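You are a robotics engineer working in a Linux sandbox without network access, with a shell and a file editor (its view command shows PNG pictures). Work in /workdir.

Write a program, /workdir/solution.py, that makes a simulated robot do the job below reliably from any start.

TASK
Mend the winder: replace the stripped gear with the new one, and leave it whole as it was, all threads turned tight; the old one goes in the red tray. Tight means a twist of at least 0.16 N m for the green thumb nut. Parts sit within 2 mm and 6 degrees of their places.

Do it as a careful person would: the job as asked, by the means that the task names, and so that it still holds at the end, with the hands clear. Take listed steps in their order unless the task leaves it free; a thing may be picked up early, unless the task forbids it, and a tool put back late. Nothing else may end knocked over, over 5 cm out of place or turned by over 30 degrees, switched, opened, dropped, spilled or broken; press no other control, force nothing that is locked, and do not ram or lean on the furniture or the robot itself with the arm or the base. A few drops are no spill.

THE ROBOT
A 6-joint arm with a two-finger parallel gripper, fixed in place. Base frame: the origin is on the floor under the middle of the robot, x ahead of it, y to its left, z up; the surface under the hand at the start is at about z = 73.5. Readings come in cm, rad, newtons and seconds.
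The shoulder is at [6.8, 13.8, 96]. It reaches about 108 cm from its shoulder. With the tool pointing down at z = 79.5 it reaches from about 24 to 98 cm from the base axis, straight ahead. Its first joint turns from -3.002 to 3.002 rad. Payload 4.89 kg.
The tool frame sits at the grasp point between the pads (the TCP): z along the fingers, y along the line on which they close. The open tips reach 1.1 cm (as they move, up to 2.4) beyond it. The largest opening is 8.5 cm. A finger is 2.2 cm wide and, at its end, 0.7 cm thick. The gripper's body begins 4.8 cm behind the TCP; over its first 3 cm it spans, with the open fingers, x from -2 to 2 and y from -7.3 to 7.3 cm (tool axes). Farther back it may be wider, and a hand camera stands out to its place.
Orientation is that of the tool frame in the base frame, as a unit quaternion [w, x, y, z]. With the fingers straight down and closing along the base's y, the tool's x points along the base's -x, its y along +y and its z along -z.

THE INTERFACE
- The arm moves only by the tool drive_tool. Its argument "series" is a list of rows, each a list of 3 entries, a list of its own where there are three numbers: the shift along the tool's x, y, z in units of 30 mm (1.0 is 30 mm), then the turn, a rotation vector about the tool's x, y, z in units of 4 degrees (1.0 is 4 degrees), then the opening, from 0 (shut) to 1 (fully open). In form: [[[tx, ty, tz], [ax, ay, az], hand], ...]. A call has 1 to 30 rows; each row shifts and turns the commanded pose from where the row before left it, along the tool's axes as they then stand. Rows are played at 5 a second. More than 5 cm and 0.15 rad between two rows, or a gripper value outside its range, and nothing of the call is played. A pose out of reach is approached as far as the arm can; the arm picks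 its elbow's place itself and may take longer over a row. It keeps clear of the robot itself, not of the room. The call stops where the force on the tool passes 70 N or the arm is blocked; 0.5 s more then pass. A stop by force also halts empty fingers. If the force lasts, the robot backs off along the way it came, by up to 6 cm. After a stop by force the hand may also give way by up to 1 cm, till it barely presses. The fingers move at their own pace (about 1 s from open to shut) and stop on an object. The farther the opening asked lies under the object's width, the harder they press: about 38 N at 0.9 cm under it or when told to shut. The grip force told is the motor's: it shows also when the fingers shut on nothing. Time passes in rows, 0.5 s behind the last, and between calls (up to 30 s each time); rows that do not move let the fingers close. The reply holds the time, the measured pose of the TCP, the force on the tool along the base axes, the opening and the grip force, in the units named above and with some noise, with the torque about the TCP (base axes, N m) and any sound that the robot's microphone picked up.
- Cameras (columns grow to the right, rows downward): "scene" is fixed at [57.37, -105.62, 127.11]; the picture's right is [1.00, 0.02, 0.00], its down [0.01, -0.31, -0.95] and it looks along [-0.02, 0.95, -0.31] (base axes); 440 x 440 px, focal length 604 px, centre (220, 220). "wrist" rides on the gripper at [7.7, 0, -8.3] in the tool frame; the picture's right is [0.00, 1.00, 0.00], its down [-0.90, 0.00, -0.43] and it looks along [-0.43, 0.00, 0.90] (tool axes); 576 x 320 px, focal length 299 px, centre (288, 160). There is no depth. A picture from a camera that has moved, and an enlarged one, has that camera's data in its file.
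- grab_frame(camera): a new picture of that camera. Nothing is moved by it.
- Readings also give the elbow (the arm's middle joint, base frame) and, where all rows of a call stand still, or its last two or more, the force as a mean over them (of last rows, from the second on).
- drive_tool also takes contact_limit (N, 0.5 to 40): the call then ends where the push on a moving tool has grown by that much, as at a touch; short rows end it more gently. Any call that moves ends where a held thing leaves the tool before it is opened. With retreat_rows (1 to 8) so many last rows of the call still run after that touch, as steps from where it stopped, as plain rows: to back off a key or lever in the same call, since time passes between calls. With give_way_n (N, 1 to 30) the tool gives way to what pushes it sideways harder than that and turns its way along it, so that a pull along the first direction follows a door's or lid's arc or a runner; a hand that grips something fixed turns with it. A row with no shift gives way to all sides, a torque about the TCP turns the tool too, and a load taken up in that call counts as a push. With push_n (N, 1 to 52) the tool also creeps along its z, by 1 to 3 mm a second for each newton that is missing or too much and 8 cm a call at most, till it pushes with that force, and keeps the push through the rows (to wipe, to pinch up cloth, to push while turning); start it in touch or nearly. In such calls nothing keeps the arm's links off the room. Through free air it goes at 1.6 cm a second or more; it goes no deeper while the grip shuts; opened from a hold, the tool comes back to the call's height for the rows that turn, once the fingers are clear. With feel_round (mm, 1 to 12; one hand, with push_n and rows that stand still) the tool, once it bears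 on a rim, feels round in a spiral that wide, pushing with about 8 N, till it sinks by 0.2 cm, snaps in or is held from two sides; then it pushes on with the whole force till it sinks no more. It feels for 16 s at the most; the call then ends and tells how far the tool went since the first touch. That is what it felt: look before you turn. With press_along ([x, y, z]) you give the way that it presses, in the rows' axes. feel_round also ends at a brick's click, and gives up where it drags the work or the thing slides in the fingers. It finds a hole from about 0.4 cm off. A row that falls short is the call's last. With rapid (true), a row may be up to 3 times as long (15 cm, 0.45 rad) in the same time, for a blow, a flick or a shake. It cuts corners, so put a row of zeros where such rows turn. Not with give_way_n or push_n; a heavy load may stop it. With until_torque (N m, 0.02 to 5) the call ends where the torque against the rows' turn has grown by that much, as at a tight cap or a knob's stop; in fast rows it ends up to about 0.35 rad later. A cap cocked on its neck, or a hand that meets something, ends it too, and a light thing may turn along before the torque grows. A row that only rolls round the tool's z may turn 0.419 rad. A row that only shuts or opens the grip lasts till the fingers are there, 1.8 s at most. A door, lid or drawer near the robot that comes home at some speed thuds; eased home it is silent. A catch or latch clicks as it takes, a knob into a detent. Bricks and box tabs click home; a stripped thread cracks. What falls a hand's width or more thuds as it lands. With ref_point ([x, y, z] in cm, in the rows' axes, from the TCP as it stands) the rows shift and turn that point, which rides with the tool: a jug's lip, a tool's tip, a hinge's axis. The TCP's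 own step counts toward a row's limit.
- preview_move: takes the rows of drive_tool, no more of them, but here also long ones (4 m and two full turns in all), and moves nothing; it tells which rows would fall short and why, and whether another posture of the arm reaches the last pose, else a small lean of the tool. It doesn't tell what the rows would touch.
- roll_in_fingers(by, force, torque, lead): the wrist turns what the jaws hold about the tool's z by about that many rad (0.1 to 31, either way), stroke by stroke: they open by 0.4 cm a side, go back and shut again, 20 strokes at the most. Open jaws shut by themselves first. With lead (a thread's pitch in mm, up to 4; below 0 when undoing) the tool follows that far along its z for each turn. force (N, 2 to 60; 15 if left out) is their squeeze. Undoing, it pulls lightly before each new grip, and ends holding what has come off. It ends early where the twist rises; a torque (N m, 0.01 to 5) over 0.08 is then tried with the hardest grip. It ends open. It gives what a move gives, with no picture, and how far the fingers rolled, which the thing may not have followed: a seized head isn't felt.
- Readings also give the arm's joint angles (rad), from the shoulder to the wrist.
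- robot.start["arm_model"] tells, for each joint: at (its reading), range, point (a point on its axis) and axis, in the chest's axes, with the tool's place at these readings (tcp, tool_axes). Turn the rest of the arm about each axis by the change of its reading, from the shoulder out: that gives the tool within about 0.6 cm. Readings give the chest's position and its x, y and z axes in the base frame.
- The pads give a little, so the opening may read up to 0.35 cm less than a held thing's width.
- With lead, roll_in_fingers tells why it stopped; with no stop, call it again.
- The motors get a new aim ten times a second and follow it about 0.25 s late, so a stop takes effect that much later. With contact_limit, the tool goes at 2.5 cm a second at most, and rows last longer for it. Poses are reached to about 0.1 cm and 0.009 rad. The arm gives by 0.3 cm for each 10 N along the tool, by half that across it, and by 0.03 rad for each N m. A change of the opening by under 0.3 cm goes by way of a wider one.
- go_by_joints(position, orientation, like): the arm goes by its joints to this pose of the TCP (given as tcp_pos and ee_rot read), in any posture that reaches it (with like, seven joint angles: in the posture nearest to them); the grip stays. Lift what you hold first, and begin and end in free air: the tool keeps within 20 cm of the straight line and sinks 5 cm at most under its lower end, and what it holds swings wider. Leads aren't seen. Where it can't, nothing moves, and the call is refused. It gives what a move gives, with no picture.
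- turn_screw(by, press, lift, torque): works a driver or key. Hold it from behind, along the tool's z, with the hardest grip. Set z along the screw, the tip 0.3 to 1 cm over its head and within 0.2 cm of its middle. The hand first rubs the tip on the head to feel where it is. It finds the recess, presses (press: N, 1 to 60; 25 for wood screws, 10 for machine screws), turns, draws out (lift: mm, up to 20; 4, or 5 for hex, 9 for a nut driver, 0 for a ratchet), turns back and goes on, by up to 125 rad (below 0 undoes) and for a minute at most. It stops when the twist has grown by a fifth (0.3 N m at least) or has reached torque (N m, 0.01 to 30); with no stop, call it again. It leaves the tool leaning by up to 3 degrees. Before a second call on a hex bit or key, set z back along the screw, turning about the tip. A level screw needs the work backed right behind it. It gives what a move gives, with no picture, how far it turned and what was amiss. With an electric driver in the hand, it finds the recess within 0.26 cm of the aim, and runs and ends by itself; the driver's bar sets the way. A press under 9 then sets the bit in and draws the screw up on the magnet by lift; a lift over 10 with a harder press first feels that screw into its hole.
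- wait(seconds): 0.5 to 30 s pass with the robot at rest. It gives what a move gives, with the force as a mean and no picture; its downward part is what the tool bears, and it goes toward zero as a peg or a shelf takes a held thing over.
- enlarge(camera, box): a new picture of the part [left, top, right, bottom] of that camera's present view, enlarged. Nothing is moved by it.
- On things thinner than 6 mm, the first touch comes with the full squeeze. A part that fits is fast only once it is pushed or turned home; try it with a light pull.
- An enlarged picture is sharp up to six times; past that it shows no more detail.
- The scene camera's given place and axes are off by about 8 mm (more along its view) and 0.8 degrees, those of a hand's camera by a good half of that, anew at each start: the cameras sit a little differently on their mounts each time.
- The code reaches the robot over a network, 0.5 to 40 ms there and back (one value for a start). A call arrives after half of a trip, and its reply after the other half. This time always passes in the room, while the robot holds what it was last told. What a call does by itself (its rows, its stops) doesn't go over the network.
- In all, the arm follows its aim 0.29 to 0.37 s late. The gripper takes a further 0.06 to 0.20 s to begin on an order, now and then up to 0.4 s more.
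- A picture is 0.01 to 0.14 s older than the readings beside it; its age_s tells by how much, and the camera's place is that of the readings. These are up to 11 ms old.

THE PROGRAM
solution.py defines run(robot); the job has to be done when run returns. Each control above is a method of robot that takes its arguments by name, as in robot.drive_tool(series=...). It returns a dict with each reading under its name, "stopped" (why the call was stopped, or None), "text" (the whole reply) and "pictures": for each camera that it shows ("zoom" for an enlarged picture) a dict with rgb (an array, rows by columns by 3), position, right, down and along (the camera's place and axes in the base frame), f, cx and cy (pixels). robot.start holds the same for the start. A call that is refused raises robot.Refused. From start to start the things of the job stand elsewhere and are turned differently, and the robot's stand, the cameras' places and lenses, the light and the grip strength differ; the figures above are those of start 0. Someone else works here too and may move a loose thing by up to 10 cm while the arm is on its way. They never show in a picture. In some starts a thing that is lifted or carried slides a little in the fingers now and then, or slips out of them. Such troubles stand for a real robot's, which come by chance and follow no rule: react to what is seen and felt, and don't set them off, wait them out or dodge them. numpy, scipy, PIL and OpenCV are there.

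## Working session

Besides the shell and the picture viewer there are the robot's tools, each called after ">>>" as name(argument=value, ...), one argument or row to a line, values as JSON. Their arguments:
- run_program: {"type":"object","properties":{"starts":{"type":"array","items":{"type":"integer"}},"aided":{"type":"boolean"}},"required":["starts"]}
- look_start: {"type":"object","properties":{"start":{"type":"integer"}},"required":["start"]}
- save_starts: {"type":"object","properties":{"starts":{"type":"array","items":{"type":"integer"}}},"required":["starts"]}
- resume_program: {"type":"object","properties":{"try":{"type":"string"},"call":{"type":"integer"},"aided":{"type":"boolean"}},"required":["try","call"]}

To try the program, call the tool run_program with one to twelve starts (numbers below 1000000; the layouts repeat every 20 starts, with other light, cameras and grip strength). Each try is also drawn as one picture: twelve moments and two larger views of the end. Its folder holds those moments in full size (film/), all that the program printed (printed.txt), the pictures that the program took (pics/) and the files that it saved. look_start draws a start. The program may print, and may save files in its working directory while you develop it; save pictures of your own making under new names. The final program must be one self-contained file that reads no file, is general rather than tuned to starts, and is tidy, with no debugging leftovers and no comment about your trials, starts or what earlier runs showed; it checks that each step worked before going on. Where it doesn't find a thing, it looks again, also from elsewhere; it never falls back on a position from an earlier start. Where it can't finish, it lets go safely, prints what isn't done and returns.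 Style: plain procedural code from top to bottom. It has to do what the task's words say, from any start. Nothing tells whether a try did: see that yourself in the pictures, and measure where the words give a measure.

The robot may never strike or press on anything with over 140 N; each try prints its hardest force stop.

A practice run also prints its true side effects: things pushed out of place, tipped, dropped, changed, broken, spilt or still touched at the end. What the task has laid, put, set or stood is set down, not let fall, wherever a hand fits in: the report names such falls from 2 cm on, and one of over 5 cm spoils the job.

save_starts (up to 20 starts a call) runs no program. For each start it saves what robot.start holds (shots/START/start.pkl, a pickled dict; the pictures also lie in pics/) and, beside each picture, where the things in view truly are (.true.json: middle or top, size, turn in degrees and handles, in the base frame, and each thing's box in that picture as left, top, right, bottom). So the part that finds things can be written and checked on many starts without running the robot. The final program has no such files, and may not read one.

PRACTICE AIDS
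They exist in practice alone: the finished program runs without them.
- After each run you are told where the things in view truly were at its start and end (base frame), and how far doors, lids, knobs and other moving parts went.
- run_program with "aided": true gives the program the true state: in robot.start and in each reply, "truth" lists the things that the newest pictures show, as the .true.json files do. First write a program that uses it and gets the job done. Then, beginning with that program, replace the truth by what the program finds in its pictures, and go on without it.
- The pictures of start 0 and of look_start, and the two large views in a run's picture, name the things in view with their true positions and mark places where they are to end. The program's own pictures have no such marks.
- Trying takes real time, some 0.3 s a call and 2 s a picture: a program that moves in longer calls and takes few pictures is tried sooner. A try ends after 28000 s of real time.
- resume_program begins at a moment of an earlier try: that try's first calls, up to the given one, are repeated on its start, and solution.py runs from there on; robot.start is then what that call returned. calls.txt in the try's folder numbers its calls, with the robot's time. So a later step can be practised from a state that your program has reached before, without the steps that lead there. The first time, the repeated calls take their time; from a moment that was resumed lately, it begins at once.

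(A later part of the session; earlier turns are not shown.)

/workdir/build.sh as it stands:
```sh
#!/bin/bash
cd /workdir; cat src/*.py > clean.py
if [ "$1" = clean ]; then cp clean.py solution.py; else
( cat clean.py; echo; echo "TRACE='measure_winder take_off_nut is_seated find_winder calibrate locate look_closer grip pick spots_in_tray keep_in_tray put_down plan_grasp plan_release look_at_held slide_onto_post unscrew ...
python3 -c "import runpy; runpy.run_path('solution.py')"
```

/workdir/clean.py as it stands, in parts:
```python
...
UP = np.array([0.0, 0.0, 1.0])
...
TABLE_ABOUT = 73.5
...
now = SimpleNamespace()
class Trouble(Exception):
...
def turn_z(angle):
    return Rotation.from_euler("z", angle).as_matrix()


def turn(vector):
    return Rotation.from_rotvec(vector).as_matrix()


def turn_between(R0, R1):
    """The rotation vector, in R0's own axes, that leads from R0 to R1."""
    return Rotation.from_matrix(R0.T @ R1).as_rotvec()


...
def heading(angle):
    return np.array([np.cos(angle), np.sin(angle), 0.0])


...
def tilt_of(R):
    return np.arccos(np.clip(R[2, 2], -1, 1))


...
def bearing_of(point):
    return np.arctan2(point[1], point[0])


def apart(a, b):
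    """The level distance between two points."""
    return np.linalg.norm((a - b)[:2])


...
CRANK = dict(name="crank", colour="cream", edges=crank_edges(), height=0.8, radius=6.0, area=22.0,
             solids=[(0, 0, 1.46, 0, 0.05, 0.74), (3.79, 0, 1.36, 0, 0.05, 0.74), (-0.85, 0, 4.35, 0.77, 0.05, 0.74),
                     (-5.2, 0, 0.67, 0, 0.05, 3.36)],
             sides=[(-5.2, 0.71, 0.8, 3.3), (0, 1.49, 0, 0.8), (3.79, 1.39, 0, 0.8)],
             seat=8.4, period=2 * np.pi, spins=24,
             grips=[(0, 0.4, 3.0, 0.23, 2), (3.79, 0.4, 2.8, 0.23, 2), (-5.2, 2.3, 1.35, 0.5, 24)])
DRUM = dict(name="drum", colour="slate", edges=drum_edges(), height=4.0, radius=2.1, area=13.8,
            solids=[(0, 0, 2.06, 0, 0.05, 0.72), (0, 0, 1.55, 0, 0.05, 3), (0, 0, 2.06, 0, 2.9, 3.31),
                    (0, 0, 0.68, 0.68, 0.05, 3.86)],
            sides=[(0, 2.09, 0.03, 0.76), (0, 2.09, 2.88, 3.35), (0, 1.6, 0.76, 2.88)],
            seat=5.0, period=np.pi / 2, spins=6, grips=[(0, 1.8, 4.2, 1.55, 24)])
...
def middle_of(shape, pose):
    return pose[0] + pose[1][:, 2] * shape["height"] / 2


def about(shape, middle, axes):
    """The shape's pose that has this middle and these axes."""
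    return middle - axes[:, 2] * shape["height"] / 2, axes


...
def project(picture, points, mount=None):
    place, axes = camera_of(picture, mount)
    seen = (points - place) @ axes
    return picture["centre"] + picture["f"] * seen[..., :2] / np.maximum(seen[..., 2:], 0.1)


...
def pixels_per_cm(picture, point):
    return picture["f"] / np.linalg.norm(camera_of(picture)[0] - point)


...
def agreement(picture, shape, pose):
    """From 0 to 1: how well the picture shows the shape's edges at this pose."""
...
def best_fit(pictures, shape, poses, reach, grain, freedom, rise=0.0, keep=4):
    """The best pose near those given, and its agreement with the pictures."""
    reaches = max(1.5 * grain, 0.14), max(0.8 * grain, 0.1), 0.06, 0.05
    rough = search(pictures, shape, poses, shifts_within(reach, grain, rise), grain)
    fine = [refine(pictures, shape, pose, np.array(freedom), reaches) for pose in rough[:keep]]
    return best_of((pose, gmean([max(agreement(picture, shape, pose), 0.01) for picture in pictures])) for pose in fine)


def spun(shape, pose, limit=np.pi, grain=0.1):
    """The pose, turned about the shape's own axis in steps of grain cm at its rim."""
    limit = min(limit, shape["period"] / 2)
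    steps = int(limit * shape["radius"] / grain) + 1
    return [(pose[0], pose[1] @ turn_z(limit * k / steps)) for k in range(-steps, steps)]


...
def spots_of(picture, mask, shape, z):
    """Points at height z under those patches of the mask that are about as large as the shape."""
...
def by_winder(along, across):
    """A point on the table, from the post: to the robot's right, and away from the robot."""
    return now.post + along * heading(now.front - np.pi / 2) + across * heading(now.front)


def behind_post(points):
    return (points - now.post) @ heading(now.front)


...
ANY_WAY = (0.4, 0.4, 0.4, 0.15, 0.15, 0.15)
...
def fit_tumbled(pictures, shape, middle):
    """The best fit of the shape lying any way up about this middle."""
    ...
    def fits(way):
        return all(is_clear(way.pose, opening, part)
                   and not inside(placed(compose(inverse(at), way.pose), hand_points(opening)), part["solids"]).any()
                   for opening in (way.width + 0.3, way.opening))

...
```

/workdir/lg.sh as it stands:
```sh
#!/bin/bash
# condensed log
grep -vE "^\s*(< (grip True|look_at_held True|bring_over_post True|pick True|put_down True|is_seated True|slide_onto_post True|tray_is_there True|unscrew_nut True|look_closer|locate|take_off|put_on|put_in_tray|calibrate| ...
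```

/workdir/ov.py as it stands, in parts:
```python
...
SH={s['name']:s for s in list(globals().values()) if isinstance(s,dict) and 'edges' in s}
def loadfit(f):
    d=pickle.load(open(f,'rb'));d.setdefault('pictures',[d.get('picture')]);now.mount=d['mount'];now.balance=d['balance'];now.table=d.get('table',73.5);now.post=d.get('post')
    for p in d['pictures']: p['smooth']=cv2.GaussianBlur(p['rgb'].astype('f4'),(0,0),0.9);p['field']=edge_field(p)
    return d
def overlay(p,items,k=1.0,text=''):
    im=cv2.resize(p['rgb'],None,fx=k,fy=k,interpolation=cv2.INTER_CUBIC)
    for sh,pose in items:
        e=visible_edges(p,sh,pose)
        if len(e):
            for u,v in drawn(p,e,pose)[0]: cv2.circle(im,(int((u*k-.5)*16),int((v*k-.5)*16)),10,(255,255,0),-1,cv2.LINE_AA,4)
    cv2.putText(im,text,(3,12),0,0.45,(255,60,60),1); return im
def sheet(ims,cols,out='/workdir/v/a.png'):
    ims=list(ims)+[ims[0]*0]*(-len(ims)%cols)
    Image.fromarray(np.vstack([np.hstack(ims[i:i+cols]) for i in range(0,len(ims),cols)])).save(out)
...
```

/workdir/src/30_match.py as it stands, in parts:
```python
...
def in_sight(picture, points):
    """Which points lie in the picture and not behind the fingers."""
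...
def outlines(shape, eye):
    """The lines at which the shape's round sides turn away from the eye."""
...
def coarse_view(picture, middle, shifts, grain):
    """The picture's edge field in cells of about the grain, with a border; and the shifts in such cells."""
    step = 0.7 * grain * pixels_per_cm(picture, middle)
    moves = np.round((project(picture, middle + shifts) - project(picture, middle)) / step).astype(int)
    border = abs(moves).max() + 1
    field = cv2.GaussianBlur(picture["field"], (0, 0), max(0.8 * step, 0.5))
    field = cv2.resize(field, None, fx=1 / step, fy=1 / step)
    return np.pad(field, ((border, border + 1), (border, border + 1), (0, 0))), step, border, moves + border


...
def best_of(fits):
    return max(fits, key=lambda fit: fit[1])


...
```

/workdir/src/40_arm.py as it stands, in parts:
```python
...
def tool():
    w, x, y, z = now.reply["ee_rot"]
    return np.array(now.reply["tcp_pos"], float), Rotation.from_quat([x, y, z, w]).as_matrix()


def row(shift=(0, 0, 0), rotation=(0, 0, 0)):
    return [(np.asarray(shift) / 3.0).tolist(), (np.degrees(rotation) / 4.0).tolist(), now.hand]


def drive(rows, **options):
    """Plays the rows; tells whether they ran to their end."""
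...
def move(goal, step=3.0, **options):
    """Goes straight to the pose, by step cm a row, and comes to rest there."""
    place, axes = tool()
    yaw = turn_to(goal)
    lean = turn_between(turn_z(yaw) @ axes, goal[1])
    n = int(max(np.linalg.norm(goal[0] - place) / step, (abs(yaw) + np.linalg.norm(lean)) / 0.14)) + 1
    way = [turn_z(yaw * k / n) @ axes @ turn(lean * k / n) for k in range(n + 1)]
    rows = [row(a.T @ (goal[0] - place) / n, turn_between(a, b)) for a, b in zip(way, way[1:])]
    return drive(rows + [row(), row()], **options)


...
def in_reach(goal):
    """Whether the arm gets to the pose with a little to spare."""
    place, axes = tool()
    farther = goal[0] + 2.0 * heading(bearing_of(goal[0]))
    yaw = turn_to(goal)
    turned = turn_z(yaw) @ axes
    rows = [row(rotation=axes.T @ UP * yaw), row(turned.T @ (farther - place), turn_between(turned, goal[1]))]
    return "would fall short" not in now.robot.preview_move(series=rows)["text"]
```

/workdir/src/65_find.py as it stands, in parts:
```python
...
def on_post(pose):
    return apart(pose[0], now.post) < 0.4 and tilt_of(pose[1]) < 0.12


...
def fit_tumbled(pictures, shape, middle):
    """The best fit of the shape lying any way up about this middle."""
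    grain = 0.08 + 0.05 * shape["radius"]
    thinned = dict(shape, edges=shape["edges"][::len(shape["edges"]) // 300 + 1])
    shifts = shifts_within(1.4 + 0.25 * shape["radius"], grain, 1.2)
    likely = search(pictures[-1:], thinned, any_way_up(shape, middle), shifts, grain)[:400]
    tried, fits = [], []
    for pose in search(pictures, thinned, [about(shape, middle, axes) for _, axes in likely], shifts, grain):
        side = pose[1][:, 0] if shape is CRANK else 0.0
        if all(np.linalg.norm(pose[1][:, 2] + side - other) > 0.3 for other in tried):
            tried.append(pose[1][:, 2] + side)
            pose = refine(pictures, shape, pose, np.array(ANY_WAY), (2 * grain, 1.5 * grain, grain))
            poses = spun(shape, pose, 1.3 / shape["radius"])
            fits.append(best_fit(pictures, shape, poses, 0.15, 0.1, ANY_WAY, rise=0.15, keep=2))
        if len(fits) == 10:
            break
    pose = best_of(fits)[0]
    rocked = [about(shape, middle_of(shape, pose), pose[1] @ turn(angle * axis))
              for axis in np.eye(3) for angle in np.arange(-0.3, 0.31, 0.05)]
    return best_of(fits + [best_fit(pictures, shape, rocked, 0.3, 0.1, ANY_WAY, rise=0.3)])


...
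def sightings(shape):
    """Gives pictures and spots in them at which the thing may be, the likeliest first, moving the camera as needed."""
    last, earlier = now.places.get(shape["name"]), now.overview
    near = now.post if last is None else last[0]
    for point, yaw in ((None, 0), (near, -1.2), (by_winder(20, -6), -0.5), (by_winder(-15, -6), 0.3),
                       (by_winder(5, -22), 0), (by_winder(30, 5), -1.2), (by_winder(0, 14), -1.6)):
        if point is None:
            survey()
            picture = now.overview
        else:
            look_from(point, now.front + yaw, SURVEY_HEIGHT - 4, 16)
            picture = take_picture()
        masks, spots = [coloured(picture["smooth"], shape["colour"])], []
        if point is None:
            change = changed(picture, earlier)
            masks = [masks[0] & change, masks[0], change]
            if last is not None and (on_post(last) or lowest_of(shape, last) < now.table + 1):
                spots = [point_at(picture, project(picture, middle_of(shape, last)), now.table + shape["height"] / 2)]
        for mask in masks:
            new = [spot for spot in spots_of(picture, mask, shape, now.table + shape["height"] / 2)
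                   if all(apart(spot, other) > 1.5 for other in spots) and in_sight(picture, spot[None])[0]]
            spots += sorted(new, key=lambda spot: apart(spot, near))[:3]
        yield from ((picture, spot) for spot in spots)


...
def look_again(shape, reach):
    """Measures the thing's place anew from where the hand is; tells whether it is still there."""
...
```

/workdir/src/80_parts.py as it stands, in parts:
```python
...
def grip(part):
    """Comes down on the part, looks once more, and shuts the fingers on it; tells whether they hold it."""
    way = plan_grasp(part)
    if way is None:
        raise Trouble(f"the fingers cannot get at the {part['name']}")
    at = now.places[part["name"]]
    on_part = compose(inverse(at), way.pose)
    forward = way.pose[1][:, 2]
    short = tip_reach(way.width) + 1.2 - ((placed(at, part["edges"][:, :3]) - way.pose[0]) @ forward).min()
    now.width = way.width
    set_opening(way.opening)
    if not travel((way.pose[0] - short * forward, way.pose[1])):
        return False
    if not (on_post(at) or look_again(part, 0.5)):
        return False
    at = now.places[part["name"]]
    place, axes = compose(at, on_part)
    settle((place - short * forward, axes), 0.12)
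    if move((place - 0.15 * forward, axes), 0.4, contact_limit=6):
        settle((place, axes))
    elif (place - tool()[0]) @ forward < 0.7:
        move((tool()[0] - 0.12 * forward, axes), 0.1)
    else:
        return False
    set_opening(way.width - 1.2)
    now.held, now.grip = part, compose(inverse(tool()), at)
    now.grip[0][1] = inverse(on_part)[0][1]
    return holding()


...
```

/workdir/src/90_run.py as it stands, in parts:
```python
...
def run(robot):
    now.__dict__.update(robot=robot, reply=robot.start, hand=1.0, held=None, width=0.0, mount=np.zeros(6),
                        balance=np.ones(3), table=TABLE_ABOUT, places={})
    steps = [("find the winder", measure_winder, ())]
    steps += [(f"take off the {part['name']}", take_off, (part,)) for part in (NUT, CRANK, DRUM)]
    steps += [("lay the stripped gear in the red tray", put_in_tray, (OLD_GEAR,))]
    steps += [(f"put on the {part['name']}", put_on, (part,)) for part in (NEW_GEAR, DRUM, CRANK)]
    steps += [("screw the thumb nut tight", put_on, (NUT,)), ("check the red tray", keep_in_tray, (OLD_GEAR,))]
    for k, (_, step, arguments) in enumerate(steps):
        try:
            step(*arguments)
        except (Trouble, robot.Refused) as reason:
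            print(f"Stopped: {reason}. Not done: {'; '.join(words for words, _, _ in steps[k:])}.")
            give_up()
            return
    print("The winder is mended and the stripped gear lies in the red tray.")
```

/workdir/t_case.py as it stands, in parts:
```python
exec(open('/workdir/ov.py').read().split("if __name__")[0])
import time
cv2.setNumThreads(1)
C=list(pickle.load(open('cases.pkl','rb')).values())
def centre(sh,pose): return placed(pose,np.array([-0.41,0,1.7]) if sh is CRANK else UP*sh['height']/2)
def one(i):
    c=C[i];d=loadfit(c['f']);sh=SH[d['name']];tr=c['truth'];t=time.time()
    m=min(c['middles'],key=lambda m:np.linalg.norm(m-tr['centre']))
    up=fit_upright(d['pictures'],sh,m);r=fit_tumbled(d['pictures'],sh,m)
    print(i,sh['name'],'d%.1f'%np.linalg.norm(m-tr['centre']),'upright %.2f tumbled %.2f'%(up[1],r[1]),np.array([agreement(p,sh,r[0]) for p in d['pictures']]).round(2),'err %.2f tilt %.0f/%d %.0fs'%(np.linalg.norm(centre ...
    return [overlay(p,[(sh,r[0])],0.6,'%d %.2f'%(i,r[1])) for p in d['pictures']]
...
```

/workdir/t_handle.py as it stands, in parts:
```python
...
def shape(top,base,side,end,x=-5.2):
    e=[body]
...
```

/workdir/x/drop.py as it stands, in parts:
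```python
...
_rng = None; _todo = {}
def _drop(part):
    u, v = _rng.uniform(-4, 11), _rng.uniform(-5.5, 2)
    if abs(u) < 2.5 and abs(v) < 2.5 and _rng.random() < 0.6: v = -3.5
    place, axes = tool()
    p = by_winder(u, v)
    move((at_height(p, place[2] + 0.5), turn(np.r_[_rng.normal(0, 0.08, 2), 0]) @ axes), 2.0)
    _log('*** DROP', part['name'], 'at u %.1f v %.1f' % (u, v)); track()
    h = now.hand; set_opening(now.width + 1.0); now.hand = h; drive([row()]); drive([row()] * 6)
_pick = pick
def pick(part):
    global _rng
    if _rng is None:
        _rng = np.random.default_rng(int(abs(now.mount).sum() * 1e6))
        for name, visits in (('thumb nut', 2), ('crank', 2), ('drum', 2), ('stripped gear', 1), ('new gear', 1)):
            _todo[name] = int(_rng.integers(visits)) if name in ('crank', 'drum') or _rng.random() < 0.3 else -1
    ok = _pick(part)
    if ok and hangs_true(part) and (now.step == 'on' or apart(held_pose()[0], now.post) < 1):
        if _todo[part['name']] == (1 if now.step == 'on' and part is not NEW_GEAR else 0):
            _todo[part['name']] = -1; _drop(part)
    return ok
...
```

```bash
cd /workdir && cat > t_side.py <<'E'
exec(open('/workdir/t_case.py').read().split("def one")[0])
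def true_fit(i):
    c=C[i];d=loadfit(c['f']);tr=c['truth'];P=d['pictures']
    poses=[]
    for s in (-1,1):
        R=turn_z(np.radians(tr['yaw']))@turn([s*np.pi/2,0,0])
        poses+=spun(DRUM,about(DRUM,np.array(tr['centre']),R),grain=0.15)
    r=best_fit(P,DRUM,poses,0.3,0.1,ANY_WAY,rise=0.2)
    m=min(c['middles'],key=lambda m:np.linalg.norm(m-tr['centre']))
    print(i,'%.2f'%r[1],np.array([agreement(p,DRUM,r[0]) for p in P]).round(2),middle_of(DRUM,r[0])-tr['centre'],'tilt %.0f'%np.degrees(tilt_of(r[0][1])),'m',m-tr['centre'],'was %.2f'%c['best'])
    return d,r
if __name__=='__main__':
    ims=[]
    for i in (85,91,97,106,132,137,143,146,152,55,54):
        d,r=true_fit(i)
        if i in (85,132,137):
            for p in d['pictures'][:2]:
                u,v=project(p,middle_of(DRUM,r[0])).astype(int);u=np.clip(u,110,466);v=np.clip(v,110,210)
                for items in ([],[(DRUM,r[0])]): ims.append(overlay(p,items,1.5)[int(1.5*(v-110)):int(1.5*(v-110))+330,int(1.5*(u-110)):int(1.5*(u-110))+330])
    sheet(ims,4)
E
python3 t_side.py
```

```text
85 0.59 [0.7  0.6  0.49] [-0.061 -0.082 -0.012] tilt 89 m [-1.552 -1.066  0.736] was 0.32
91 0.67 [0.8  0.61 0.63] [-0.08  -0.038  0.004] tilt 89 m [-1.488  1.715  0.736] was 0.41
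97 0.61 [0.63 0.64 0.58] [-0.081 -0.088  0.001] tilt 89 m [-1.106 -0.19   0.736] was 0.31
106 0.72 [0.82 0.68 0.66] [-0.076 -0.021 -0.002] tilt 90 m [-0.142  2.013  0.736] was 0.37
132 0.61 [0.56 0.69 0.59] [ 0.006  0.031 -0.074] tilt 90 m [-0.112 -1.357  0.707] was 0.42
137 0.61 [0.69 0.6  0.56] [ 0.014  0.015 -0.06 ] tilt 90 m [-1.167  0.792  0.707] was 0.30
143 0.62 [0.57 0.69 0.62] [-0.012  0.009 -0.061] tilt 90 m [-0.729 -0.693  0.707] was 0.27
146 0.61 [0.53 0.68 0.62] [-0.016  0.014 -0.041] tilt 90 m [ 0.05  -2.977  0.707] was 0.26
152 0.63 [0.71 0.64 0.54] [ 0.009  0.014 -0.075] tilt 90 m [0.378 1.224 0.707] was 0.62
55 0.59 [0.66 0.69 0.46] [-0.001 -0.084 -0.136] tilt 90 m [-1.099  0.51   0.667] was 0.58
54 0.58 [0.62 0.66 0.48] [-0.042 -0.071 -0.105] tilt 89 m [ 2.196 -1.646  0.667] was 0.35
```

View /workdir/v/a.png

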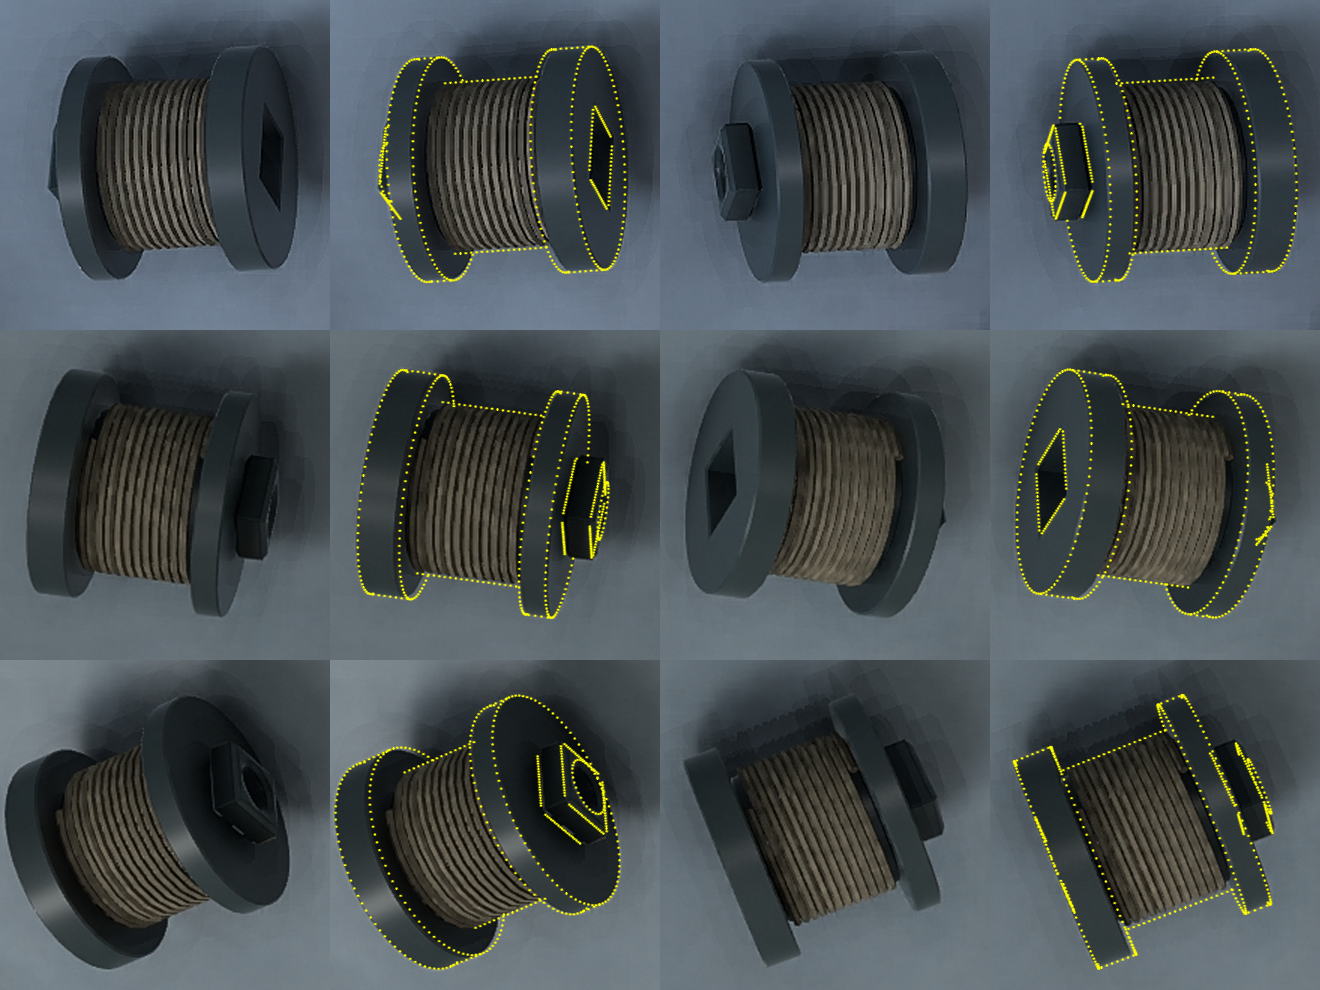

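```bash
cd /workdir && cat > t_rank.py <<'E'
exec(open('/workdir/t_case.py').read().split("def one")[0])
import sys
def tumbled_cases():
    out=[]
    for i,c in enumerate(C):
        t=c['truth']
        if t and t['tilt']>5 and min(np.linalg.norm(m-t['centre']) for m in c['middles'])<3.3: out.append(i)
    return out
def make_view(k):
    def coarse_view(picture, middle, shifts, grain):
        step = 0.7 * grain * pixels_per_cm(picture, middle)
        moves = np.round((project(picture, middle + shifts) - project(picture, middle)) / step).astype(int)
        border = abs(moves).max() + 1
        field = cv2.GaussianBlur(picture["field"], (0, 0), max(0.8 * step, 0.5))
        if k: field = field - k*cv2.GaussianBlur(picture["field"], (0, 0), 3 * step)
        field = cv2.resize(field, None, fx=1 / step, fy=1 / step)
        return np.pad(field, ((border, border + 1), (border, border + 1), (0, 0))), step, border, moves + border
    return coarse_view
def one(a):
    i,k=a
    globals()['coarse_view']=make_view(k)
    c=C[i];d=loadfit(c['f']);sh=SH[d['name']];tr=c['truth'];t=time.time()
    m=min(c['middles'],key=lambda m:np.linalg.norm(m-tr['centre']))
    r=fit_tumbled(d['pictures'],sh,m)
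    return '%.2f e%.2f t%3.0f/%3d'%(r[1],np.linalg.norm(centre(sh,r[0])-tr['centre']),np.degrees(tilt_of(r[0][1])),tr['tilt'])
if __name__=='__main__':
    import multiprocessing as mp
    ks=[float(x) for x in sys.argv[1].split(',')]
    ids=[int(a) for a in sys.argv[2:]] or tumbled_cases()
    print(ids,flush=True)
    with mp.get_context('fork').Pool(2) as P:
        it=P.imap(one,[(i,k) for i in ids for k in ks])
        for i in ids: print(i,C[i]['name'],' | '.join(next(it) for k in ks),flush=True)
E
time python3 t_rank.py 1 85 91 97 106 132 137 143 146 152 55 54 84 131
```

```text
[85, 91, 97, 106, 132, 137, 143, 146, 152, 55, 54, 84, 131]
85 drum 0.59 e0.11 t 89/ 90
91 drum 0.66 e0.09 t 89/ 90
97 drum 0.61 e0.13 t 89/ 90
106 drum 0.71 e0.08 t 90/ 90
132 drum 0.61 e0.09 t 90/ 90
137 drum 0.63 e0.05 t 90/ 90
143 drum 0.64 e0.07 t 90/ 90
146 drum 0.25 e2.47 t 89/ 90
152 drum 0.62 e0.07 t 90/ 90
55 drum 0.59 e0.16 t 90/ 90
54 drum 0.47 e0.56 t 91/ 90
84 drum 0.73 e0.09 t158/158
131 drum 0.72 e0.06 t180/180
real	2m36.877s
user	4m47.236s
sys	0m0.453s
```

```bash
cd /workdir && python3 - <<'E'
import re
exec(open('/workdir/t_rank.py').read().split("def make_view")[0])
ids=[i for i in tumbled_cases() if C[i]['name']!='drum']
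print(len(ids)); 
seen=set();keep=[]
for i in ids:
    key=(C[i]['name'],tuple(C[i]['truth']['centre']))
    n=sum(k==key for k in seen if True)
    if [ (C[j]['name'],tuple(C[j]['truth']['centre'])) for j in keep].count(key)<2: keep.append(i)
print(len(keep)); open('ids.txt','w').write(' '.join(map(str,keep)))
E
nohup python3 t_rank.py 0,1 $(cat ids.txt) > rank.txt 2>&1 &
./lg.sh runs/019_start3 | sed -n '/DROP crank/,/take_off (drum/p' | grep -v "!!" | cut -c1-260; grep -E "#12[0-9] " runs/019_start3/log.txt | cut -c1-330
```

```text
48
25
 *** DROP crank at u 10.2 v -0.6
 > put_down (crank ([ 64.36 -21.02 73.51] [46.55 -2.07 73.51] [48.42 6.04 73.51] [ 68.89 -26.38 73.51])) t=340.1 call=85
 < put_down False
 > locate (crank) t=344.6 call=88
 fit021 upright crank <[ 72.36 -16.9 72.97] y48.7 t0.9> score 0.28 4.5s TRUE [71.0, -16.8, 74.9] foot 72.7 y49.0 t90
 fit022 tumbled crank <[ 72.64 -17.6 74.9 ] y49.5 t90.2> score 0.85 49.2s TRUE [71.0, -16.8, 74.9] foot 72.7 y49.0 t90
 > pick (crank) t=358.1 call=102
 < plan_grasp way <[ 66.8 -19.82 76.65] y134.9 t148.9> lean 31 cost 2.18 w 1.35
 fit023 crank <[ 72.38 -17.56 75.03] y49.2 t90.2> score 0.69 0.4s TRUE [71.0, -16.8, 74.9] foot 72.7 y49.0 t90
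 > put_down (crank ([46.55 -2.07 73.51] [48.42 6.04 73.51] [ 60.79 -23.81 73.51] [41.66 2.94 73.51])) t=420.3 call=119
 < plan_release way <[41.49 0.2 77. ] y44.9 t128.4> lean 52 cost 1.60 w 
 #122 {'cl': 10} [41.41, 0.22, 85.91] F [-0.6, 0.4, -0.4] open 1.36 43.7 ["out of reach, approached as far as the arm can: row 5 (row 5: the arm would meet the robot's bo
 #123 {'cl': 4} [41.53, 0.06, 85.64] F [-0.2, 0.1, -0.6] open 1.36 43.5 []
 #124 {'cl': 4} [41.54, -0.04, 85.46] F [-0.1, 0.1, 0.0] open 1.36 43.6 []
 #125 {'cl': 4} [41.64, -0.14, 85.21] F [0.6, 0.7, 0.5] open 1.36 43.9 []
 #126 {'cl': 4} [41.78, -0.32, 84.92] F [-0.4, 0.8, 0.5] open 1.36 43.7 []
 #127 {'cl': 4} [41.79, -0.42, 84.72] F [-0.04, -0.17, -0.17] open 1.36 44.0 []
 < plan_release way <[52.82 3.1 77.84] y-135.0 t145.6> lean 34 cost 4.59 w 
 #134 {'cl': 4} [53.01, 3.14, 77.88] F [0.0, 0.5, -0.1] open 1.36 43.9 [TOUCH19]
 < put_down False
 > locate (crank) t=483.8 call=137
 fit024 upright crank <[48.78 6.08 73.36] y122.0 t0.7> score 0.88 4.6s TRUE [49.0, 5.7, 75.2] foot 73.5 y122.0 t0
 > pick (crank) t=498.3 call=151
 < plan_grasp way <[48.78 6.08 76.05] y122.0 t180.0> lean 0 cost 0.04 w 3.0
 fit025 crank <[48.74 6.09 73.51] y122.0 t0.0> score 0.92 0.5s TRUE [49.0, 5.7, 75.2] foot 73.5 y122.0 t0
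 fit026 crank <[48.78 6.06 86.28] y121.6 t1.0> score 0.81 1.3s TRUE [49.0, 5.7, 88.0] foot 86.3 y122.0 t0
 > put_down (crank ([ 64.36 -21.02 73.51] [45.48 -3.11 73.51] [ 68.89 -26.38 73.51] [40.59 1.89 73.51])) t=535.0 call=169
 < plan_release way <[ 64.36 -21.03 76.07] y135.1 t178.7> lean 1 cost 0.03 w 
 #173 {'cl': 4} [64.26, -20.98, 76.07] F [-0.7, 0.7, 0.9] open 3.0 43.8 [TOUCH19]
 fit027 crank <[ 64.26 -21.02 73.51] y135.0 t0.1> score 0.92 0.5s TRUE [64.6, -21.3, 75.2] foot 73.5 y135.0 t0
> take_off (drum) t=559.5 call=177
    !!#121 hand crank MOVED [ 71.  -16.6  87.7] -> [46.4 -1.8 87.8] yaw 50->-45 tilt 90 9
    !!#122 hand crank MOVED [46.4 -1.8 87.8] -> [46.4 -1.7 84.1] yaw -45->-45 tilt 9 9
    #122 drive_tool {'contact_limit': 10} [41.41, 0.22, 85.91] F [-0.6, 0.4, -0.4] T [0.0, -0.01, -0.03] open 1.36 43.7 ["out of reach, approached as far as the arm can: row 5 (row 5: the arm would meet the robot's body; short by 1."]
    !!#123 hand crank MOVED [46.4 -1.7 84.1] -> [46.5 -1.8 83.8] yaw -45->-45 tilt 9 9
    #123 drive_tool {'contact_limit': 4} [41.53, 0.06, 85.64] F [-0.2, 0.1, -0.6] T [-0.01, 0.01, 0.03] open 1.36 43.5 []
    !!#124 hand crank MOVED [46.5 -1.8 83.8] -> [46.5 -1.9 83.6] yaw -45->-45 tilt 9 9
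    #124 drive_tool {'contact_limit': 4} [41.54, -0.04, 85.46] F [-0.1, 0.1, 0.0] T [0.0, 0.03, -0.01] open 1.36 43.6 []
    !!#125 hand crank MOVED [46.5 -1.9 83.6] -> [46.6 -2.  83.4] yaw -45->-45 tilt 9 9
    #125 drive_tool {'contact_limit': 4} [41.64, -0.14, 85.21] F [0.6, 0.7, 0.5] T [-0.04, 0.03, 0.03] open 1.36 43.9 []
    !!#126 hand crank MOVED [46.6 -2.  83.4] -> [46.7 -2.2 83.1] yaw -45->-45 tilt 9 9
    #126 drive_tool {'contact_limit': 4} [41.78, -0.32, 84.92] F [-0.4, 0.8, 0.5] T [0.02, 0.0, 0.0] open 1.36 43.7 []
    !!#127 hand crank MOVED [46.7 -2.2 83.1] -> [46.7 -2.3 82.9] yaw -45->-45 tilt 9 9
    #127 drive_tool {'contact_limit': 4} [41.79, -0.42, 84.72] F [-0.04, -0.17, -0.17] T [0.04, -0.01, -0.01] open 1.36 44.0 []
```

```bash
cd /workdir && sleep 560; cat rank.txt
```

```text
[0, 3, 11, 14, 17, 18, 24, 25, 26, 29, 30, 37, 38, 40, 42, 50, 58, 60, 71, 109, 117, 118, 125, 157, 158]
0 thumb nut 0.62 e0.07 t 89/ 90 | 0.63 e0.07 t 89/ 90
3 thumb nut 0.60 e0.08 t 88/ 90 | 0.60 e0.08 t 88/ 90
11 stripped gear 0.80 e0.11 t145/145 | 0.80 e0.11 t145/145
14 new gear 0.76 e0.17 t 11/ 11 | 0.76 e0.17 t 11/ 11
17 crank 0.90 e0.15 t175/175 | 0.90 e0.15 t175/175
18 crank 0.93 e0.16 t175/175 | 0.93 e0.16 t175/175
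24 thumb nut 0.82 e0.07 t178/180 | 0.82 e0.07 t178/180
25 thumb nut 0.70 e0.04 t 89/ 90 | 0.70 e0.04 t 89/ 90
26 thumb nut 0.71 e0.04 t 89/ 90 | 0.71 e0.04 t 89/ 90
29 crank 0.75 e0.10 t 90/ 90 | 0.75 e0.10 t 90/ 90
30 crank 0.77 e0.11 t 92/ 90 | 0.77 e0.09 t 91/ 90
37 thumb nut 0.76 e0.13 t178/180 | 0.76 e0.13 t178/180
38 thumb nut 0.66 e0.17 t 89/ 90 | 0.67 e0.17 t 89/ 90
40 stripped gear 0.80 e0.18 t180/180 | 0.80 e0.18 t180/180
42 stripped gear 0.75 e0.16 t145/145 | 0.75 e0.16 t145/145
50 new gear 0.76 e0.14 t145/145 | 0.76 e0.14 t145/145
58 crank 0.72 e0.17 t 90/ 90 | 0.72 e0.18 t 90/ 90
60 crank 0.75 e0.15 t 91/ 90 | 0.75 e0.14 t 91/ 90
71 crank 0.84 e0.09 t 46/ 45 | 0.84 e0.09 t 46/ 45
109 crank 0.79 e0.03 t 90/ 90 | 0.62 e1.30 t 82/ 90
117 stripped gear 0.65 e0.21 t144/144 | 0.65 e0.21 t144/144
118 stripped gear 0.65 e0.15 t144/144 | 0.65 e0.15 t144/144
```

```bash
cd /workdir && sleep 60; tail -3 rank.txt; time python3 t_rank.py 0.7 109 85 91 97 106 132 137 143 146 152 55 54; python3 - <<'E'
exec(open('/workdir/t_rank.py').read().split("if __name__")[0])
c=C[109];print(c['f'],c['middles'],c['truth']['centre'])
globals()['coarse_view']=make_view(1)
d=loadfit(c['f']);m=min(c['middles'],key=lambda m:np.linalg.norm(m-c['truth']['centre']))
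r=fit_tumbled(d['pictures'],CRANK,m);print(r)
sheet([overlay(p,[(CRANK,r[0])],0.75) for p in d['pictures']],3)
E
```

```text
125 crank 0.85 e0.10 t 90/ 90 | 0.85 e0.10 t 90/ 90
157 thumb nut 0.78 e0.05 t179/180 | 0.78 e0.05 t179/180
158 thumb nut 0.59 e0.07 t 88/ 90 | 0.59 e0.07 t 88/ 90
[109, 85, 91, 97, 106, 132, 137, 143, 146, 152, 55, 54]
109 crank 0.62 e1.30 t 82/ 90
85 drum 0.59 e0.11 t 89/ 90
91 drum 0.66 e0.09 t 89/ 90
97 drum 0.61 e0.13 t 89/ 90
106 drum 0.36 e0.35 t 92/ 90
132 drum 0.62 e0.08 t 90/ 90
137 drum 0.63 e0.05 t 90/ 90
143 drum 0.64 e0.07 t 90/ 90
146 drum 0.27 e2.08 t 73/ 90
152 drum 0.62 e0.07 t 90/ 90
55 drum 0.59 e0.16 t 90/ 90
54 drum 0.47 e0.56 t 91/ 90
runs/019_start1/fit021.pkl [array([ 59.327, -17.07 ,  74.753])] [59.6, -16.0, 74.9]
((array([ 59.26 , -17.376,  73.34 ]), array([[ 0.881, -0.073,  0.468],
       [-0.448,  0.193,  0.873],
       [-0.154, -0.979,  0.137]])), np.float64(0.6218169355698218))
real	2m24.917s
user	4m37.256s
sys	0m0.392s
```

View /workdir/v/a.png

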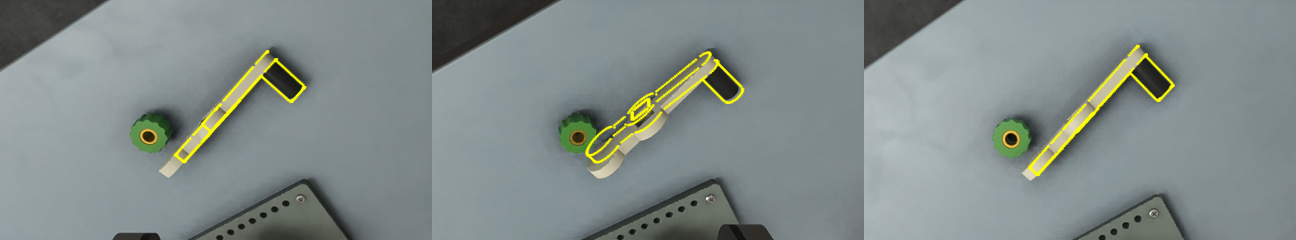

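```bash
cd /workdir && python3 - <<'E'
def sub(p,a,b):
    s=open(p).read(); assert a in s,(p,a); open(p,'w').write(s.replace(a,b))
sub('src/30_match.py','''    """The picture's edge field in cells of about the grain, with a border; and the shifts in such cells."""
''','''    """The picture's edge field in cells of about the grain, with a border; and the shifts in such cells.

    Its local mean is taken out, so that a texture such as the wound string does not pass for outlines.
    """
''')
sub('src/30_match.py','''    field = cv2.GaussianBlur(picture["field"], (0, 0), max(0.8 * step, 0.5))
    field = cv2.resize(field, None, fx=1 / step, fy=1 / step)
''','''    fine, mean = (cv2.GaussianBlur(picture["field"], (0, 0), max(width * step, 0.5)) for width in (0.8, 3.0))
    field = cv2.resize(fine - mean, None, fx=1 / step, fy=1 / step)
''')
sub('src/65_find.py','''    pose = best_of(fits)[0]
    rocked = [about(shape, middle_of(shape, pose), pose[1] @ turn(angle * axis))
              for axis in np.eye(3) for angle in np.arange(-0.3, 0.31, 0.05)]
    return best_of(fits + [best_fit(pictures, shape, rocked, 0.3, 0.1, ANY_WAY, rise=0.3)])
''','''    for step, reach, fineness in ((0.09, 1.5, 0.2), (0.04, 0.4, 0.1)):
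        pose = best_of(fits)[0]
        rocked = [about(shape, middle_of(shape, pose), pose[1] @ turn(change))
                  for change in product(np.arange(-3, 4) * step, repeat=3)]
        fits.append(best_fit(pictures, shape, rocked, reach, fineness, ANY_WAY, rise=reach))
    return best_of(fits)
''')
sub('src/40_arm.py','''    """Goes straight to the pose, by step cm a row, and comes to rest there."""''','''    """Goes straight to the pose, by step cm a row, and comes to rest; tells whether it got there."""''')
sub('src/40_arm.py','''    return drive(rows + [row(), row()], **options)''','''    return drive(rows + [row(), row()], **options) and np.linalg.norm(tool()[0] - goal[0]) < 1.0''')
sub('src/40_arm.py','''    farther = goal[0] + 2.0 * heading(bearing_of(goal[0]))
''','''    outward = 2.0 * heading(bearing_of(goal[0]))
''')
sub('src/40_arm.py','''    rows = [row(rotation=axes.T @ UP * yaw), row(turned.T @ (farther - place), turn_between(turned, goal[1]))]
''','''    rows = [row(rotation=axes.T @ UP * yaw), row(turned.T @ (goal[0] + outward - place), turn_between(turned, goal[1])),
            row(goal[1].T @ (6.0 * UP - 2 * outward))]
''')
sub('src/65_find.py','''            new = [spot for spot in spots_of(picture, mask, shape, now.table + shape["height"] / 2)
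                   if all(apart(spot, other) > 1.5 for other in spots) and in_sight(picture, spot[None])[0]]
''','''            new = [spot for spot in spots_of(picture, mask, shape, now.table + shape["height"] / 2)
                   if np.linalg.norm(spot[:2]) > 28 and in_sight(picture, spot[None])[0]
                   and all(apart(spot, other) > 1.5 for other in spots)]
''')
sub('src/80_parts.py','''    """Comes down on the part, looks once more, and shuts the fingers on it; tells whether they hold it."""
''','''    """Comes down on the part, looks once more, and shuts the fingers on it; tells whether they hold it.

    A part that this look misses, though it was found at the same place after the last try, is only hidden.
    """
''')
sub('src/80_parts.py','''    if not (on_post(at) or look_again(part, 0.5)):
        return False
''','''    found_again, now.last_try = apart(at[0], now.last_try) < 0.3, at[0]
    if not (on_post(at) or look_again(part, 0.5) or found_again):
        return False
''')
sub('src/90_run.py','''balance=np.ones(3), table=TABLE_ABOUT, places={})''','''balance=np.ones(3), table=TABLE_ABOUT, places={}, last_try=np.zeros(3))''')
E
./build.sh; sed -i "s/    globals()\['coarse_view'\]=make_view(k)/    pass/; s/return '%.2f e%.2f t%3.0f\/%3d'%(/return '%.0fs '%(time.time()-t)+'%.2f e%.2f t%3.0f\/%3d'%(/" t_rank.py; time python3 t_rank.py 1 109 146 54 106 29 58 71 0 117 17; cat t_reg2.py
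```

```text
[109, 146, 54, 106, 29, 58, 71, 0, 117, 17]
109 crank 50s 0.79 e0.02 t 90/ 90
146 drum 39s 0.41 e0.63 t 89/ 90
54 drum 34s 0.47 e0.56 t 91/ 90
106 drum 36s 0.71 e0.08 t 90/ 90
29 crank 38s 0.75 e0.09 t 90/ 90
58 crank 38s 0.72 e0.18 t 90/ 90
71 crank 39s 0.84 e0.09 t 46/ 45
0 thumb nut 19s 0.63 e0.07 t 89/ 90
117 stripped gear 29s 0.65 e0.21 t144/144
17 crank 41s 0.90 e0.15 t175/175
exec(open('/workdir/ov.py').read().split("if __name__")[0])
import glob,time,collections,multiprocessing as mp
cv2.setNumThreads(1)
def one(f):
    d=pickle.load(open(f,'rb'))
    if d['a'] is None or d['fn']=='fit_tumbled' or d['result'][1]<0.4 or d['name']=='winder': return None
    d=loadfit(f);sh=SH[d['name']]
    r=globals()[d['fn']](d['pictures'],sh,*d['a'],**d['k']);o=d['result'];tr=d['truth']
    kind='upright' if d['fn']=='fit_upright' else {LEVEL:'again',IN_FINGERS:'held',ON_POST:'post'}[d['a'][3]]
    dp=np.linalg.norm(o[0][0]-r[0][0]);dy=np.degrees(wrap(yaw_of(o[0][1])-yaw_of(r[0][1]),sh['period']))
    if dp>0.08 or abs(dy)>1.5 or r[1]<o[1]-0.08: print(f[9:],kind,d['name'],'%.2f -> %.2f dp %.2f dy %.1f'%(o[1],r[1],dp,dy),tr and tr['tilt'],flush=True)
    if not tr or tr['tilt']>15: return None
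    c=placed(r[0],np.array([-0.41,0,1.7]) if sh is CRANK else UP*sh['height']/2)
    return (d['name'][-5:],kind),(o[1],r[1],apart(c,np.array(tr['centre'])),abs(np.degrees(wrap(yaw_of(r[0][1])-np.radians(tr['yaw']),sh['period']))))
with mp.get_context('fork').Pool(2) as P: R=[r for r in P.map(one,sorted(glob.glob(sys.argv[1])),4) if r]
G=collections.defaultdict(list)
for k,v in R: G[k].append(v)
for k in sorted(G): v=np.array(G[k]);print(k,len(v),'old %.2f..%.2f new %.2f..%.2f err %.2f yaw %.1f'%(v[:,0].min(),v[:,0].max(),v[:,1].min(),v[:,1].max(),v[:,2].max(),v[:,3].max()))
real	3m12.917s
user	6m3.295s
sys	0m0.426s
```

```bash
cd /workdir && python3 - <<'E'
def sub(p,a,b):
    s=open(p).read(); assert a in s,(p,a); open(p,'w').write(s.replace(a,b))
sub('src/65_find.py','''    for step, reach, fineness in ((0.09, 1.5, 0.2), (0.04, 0.4, 0.1)):
        pose = best_of(fits)[0]
        rocked = [about(shape, middle_of(shape, pose), pose[1] @ turn(change))
                  for change in product(np.arange(-3, 4) * step, repeat=3)]
        fits.append(best_fit(pictures, shape, rocked, reach, fineness, ANY_WAY, rise=reach))
''','''    rocks = [turn(np.array(change) * 0.09) for change in product(range(-3, 4), repeat=3)]
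    flips = [turn([np.pi, 0, 0]) @ turn_z(spin) for spin in np.arange(0, shape["period"], 0.1)]
    nods = [turn(np.array(change) * 0.04) for change in product(range(-2, 3), repeat=3)]
    for turns, reach, fineness in ((rocks, 1.5, 0.2), (flips, 0.9, 0.15), (nods, 0.4, 0.1)):
        pose = best_of(fits)[0]
        poses = [about(shape, middle_of(shape, pose), pose[1] @ R) for R in turns]
        fits.append(best_fit(pictures, shape, poses, reach, fineness, ANY_WAY, rise=reach))
''')
E
./build.sh; time python3 t_rank.py 1 109 146 54 71; time python3 t_reg2.py 'runs/018_start2[4-9]/fit*.pkl'
```

```text
[109, 146, 54, 71]
109 crank 39s 0.79 e0.02 t 90/ 90
146 drum 30s 0.62 e0.04 t 90/ 90
54 drum 35s 0.59 e0.14 t 89/ 90
71 crank 42s 0.84 e0.09 t 46/ 45
start24/fit026.pkl again red tray 0.65 -> 0.61 dp 0.18 dy 0.3 0
start26/fit022.pkl held drum 0.57 -> 0.57 dp 0.03 dy -2.9 0
start27/fit043.pkl post drum 0.65 -> 0.65 dp 0.00 dy -1.6 0
start28/fit026.pkl again red tray 0.65 -> 0.65 dp 0.13 dy 0.0 0
(' gear', 'again') 14 old 0.69..0.79 new 0.69..0.79 err 0.11 yaw 0.5
(' gear', 'held') 24 old 0.45..0.69 new 0.45..0.69 err 0.09 yaw 0.6
(' gear', 'post') 6 old 0.69..0.72 new 0.69..0.72 err 0.09 yaw 0.5
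(' gear', 'upright') 15 old 0.77..0.80 new 0.77..0.80 err 0.09 yaw 0.5
(' tray', 'again') 6 old 0.65..0.69 new 0.61..0.69 err 0.21 yaw 0.3
(' tray', 'upright') 12 old 0.88..0.92 new 0.88..0.92 err 0.11 yaw 0.1
('b nut', 'again') 12 old 0.75..0.87 new 0.75..0.87 err 0.11 yaw 0.4
('b nut', 'held') 18 old 0.71..0.83 new 0.71..0.83 err 0.12 yaw 0.8
('b nut', 'post') 6 old 0.76..0.80 new 0.75..0.80 err 0.11 yaw 0.9
('b nut', 'upright') 6 old 0.76..0.85 new 0.76..0.85 err 0.09 yaw 0.4
('crank', 'again') 12 old 0.87..0.93 new 0.87..0.93 err 0.09 yaw 0.5
('crank', 'held') 24 old 0.80..0.87 new 0.80..0.87 err 0.09 yaw 0.6
('crank', 'upright') 6 old 0.86..0.88 new 0.86..0.88 err 0.06 yaw 0.3
('drum', 'again') 12 old 0.62..0.73 new 0.62..0.73 err 0.08 yaw 0.7
('drum', 'held') 25 old 0.50..0.60 new 0.49..0.60 err 0.08 yaw 3.5
('drum', 'post') 6 old 0.61..0.66 new 0.61..0.66 err 0.07 yaw 0.7
('drum', 'upright') 7 old 0.71..0.74 new 0.71..0.74 err 0.07 yaw 0.6
real	1m21.987s
user	2m26.531s
sys	0m0.236s

real	1m51.736s
user	3m33.123s
sys	0m1.649s
```

```bash
cd /workdir && python3 - <<'E'
p='x/drop.py';s=open(p).read()
s=s.replace("""    p = by_winder(u, v)
""","""    p = by_winder(u, v)
    others = [at[0] for name, at in now.places.items() if name != part['name'] and apart(at[0], now.post) > 3 and apart(at[0], now.post) < 26]
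    if others and _rng.random() < 0.5:
        p = others[_rng.integers(len(others))]; p = p + (now.post - p) / apart(p, now.post) * _rng.uniform(0, 5) + _rng.normal(0, 1.2, 3)
        u, v = (p - now.post) @ heading(now.front - np.pi / 2), behind_post(p)
""")
s=s.replace("if name in ('crank', 'drum') or _rng.random() < 0.3 else -1","if _rng.random() < (0.55 if name in ('crank', 'drum') else 0.35) else -1")
open(p,'w').write(s)
E
./build.sh x/drop.py
```

```text
(no output)
```

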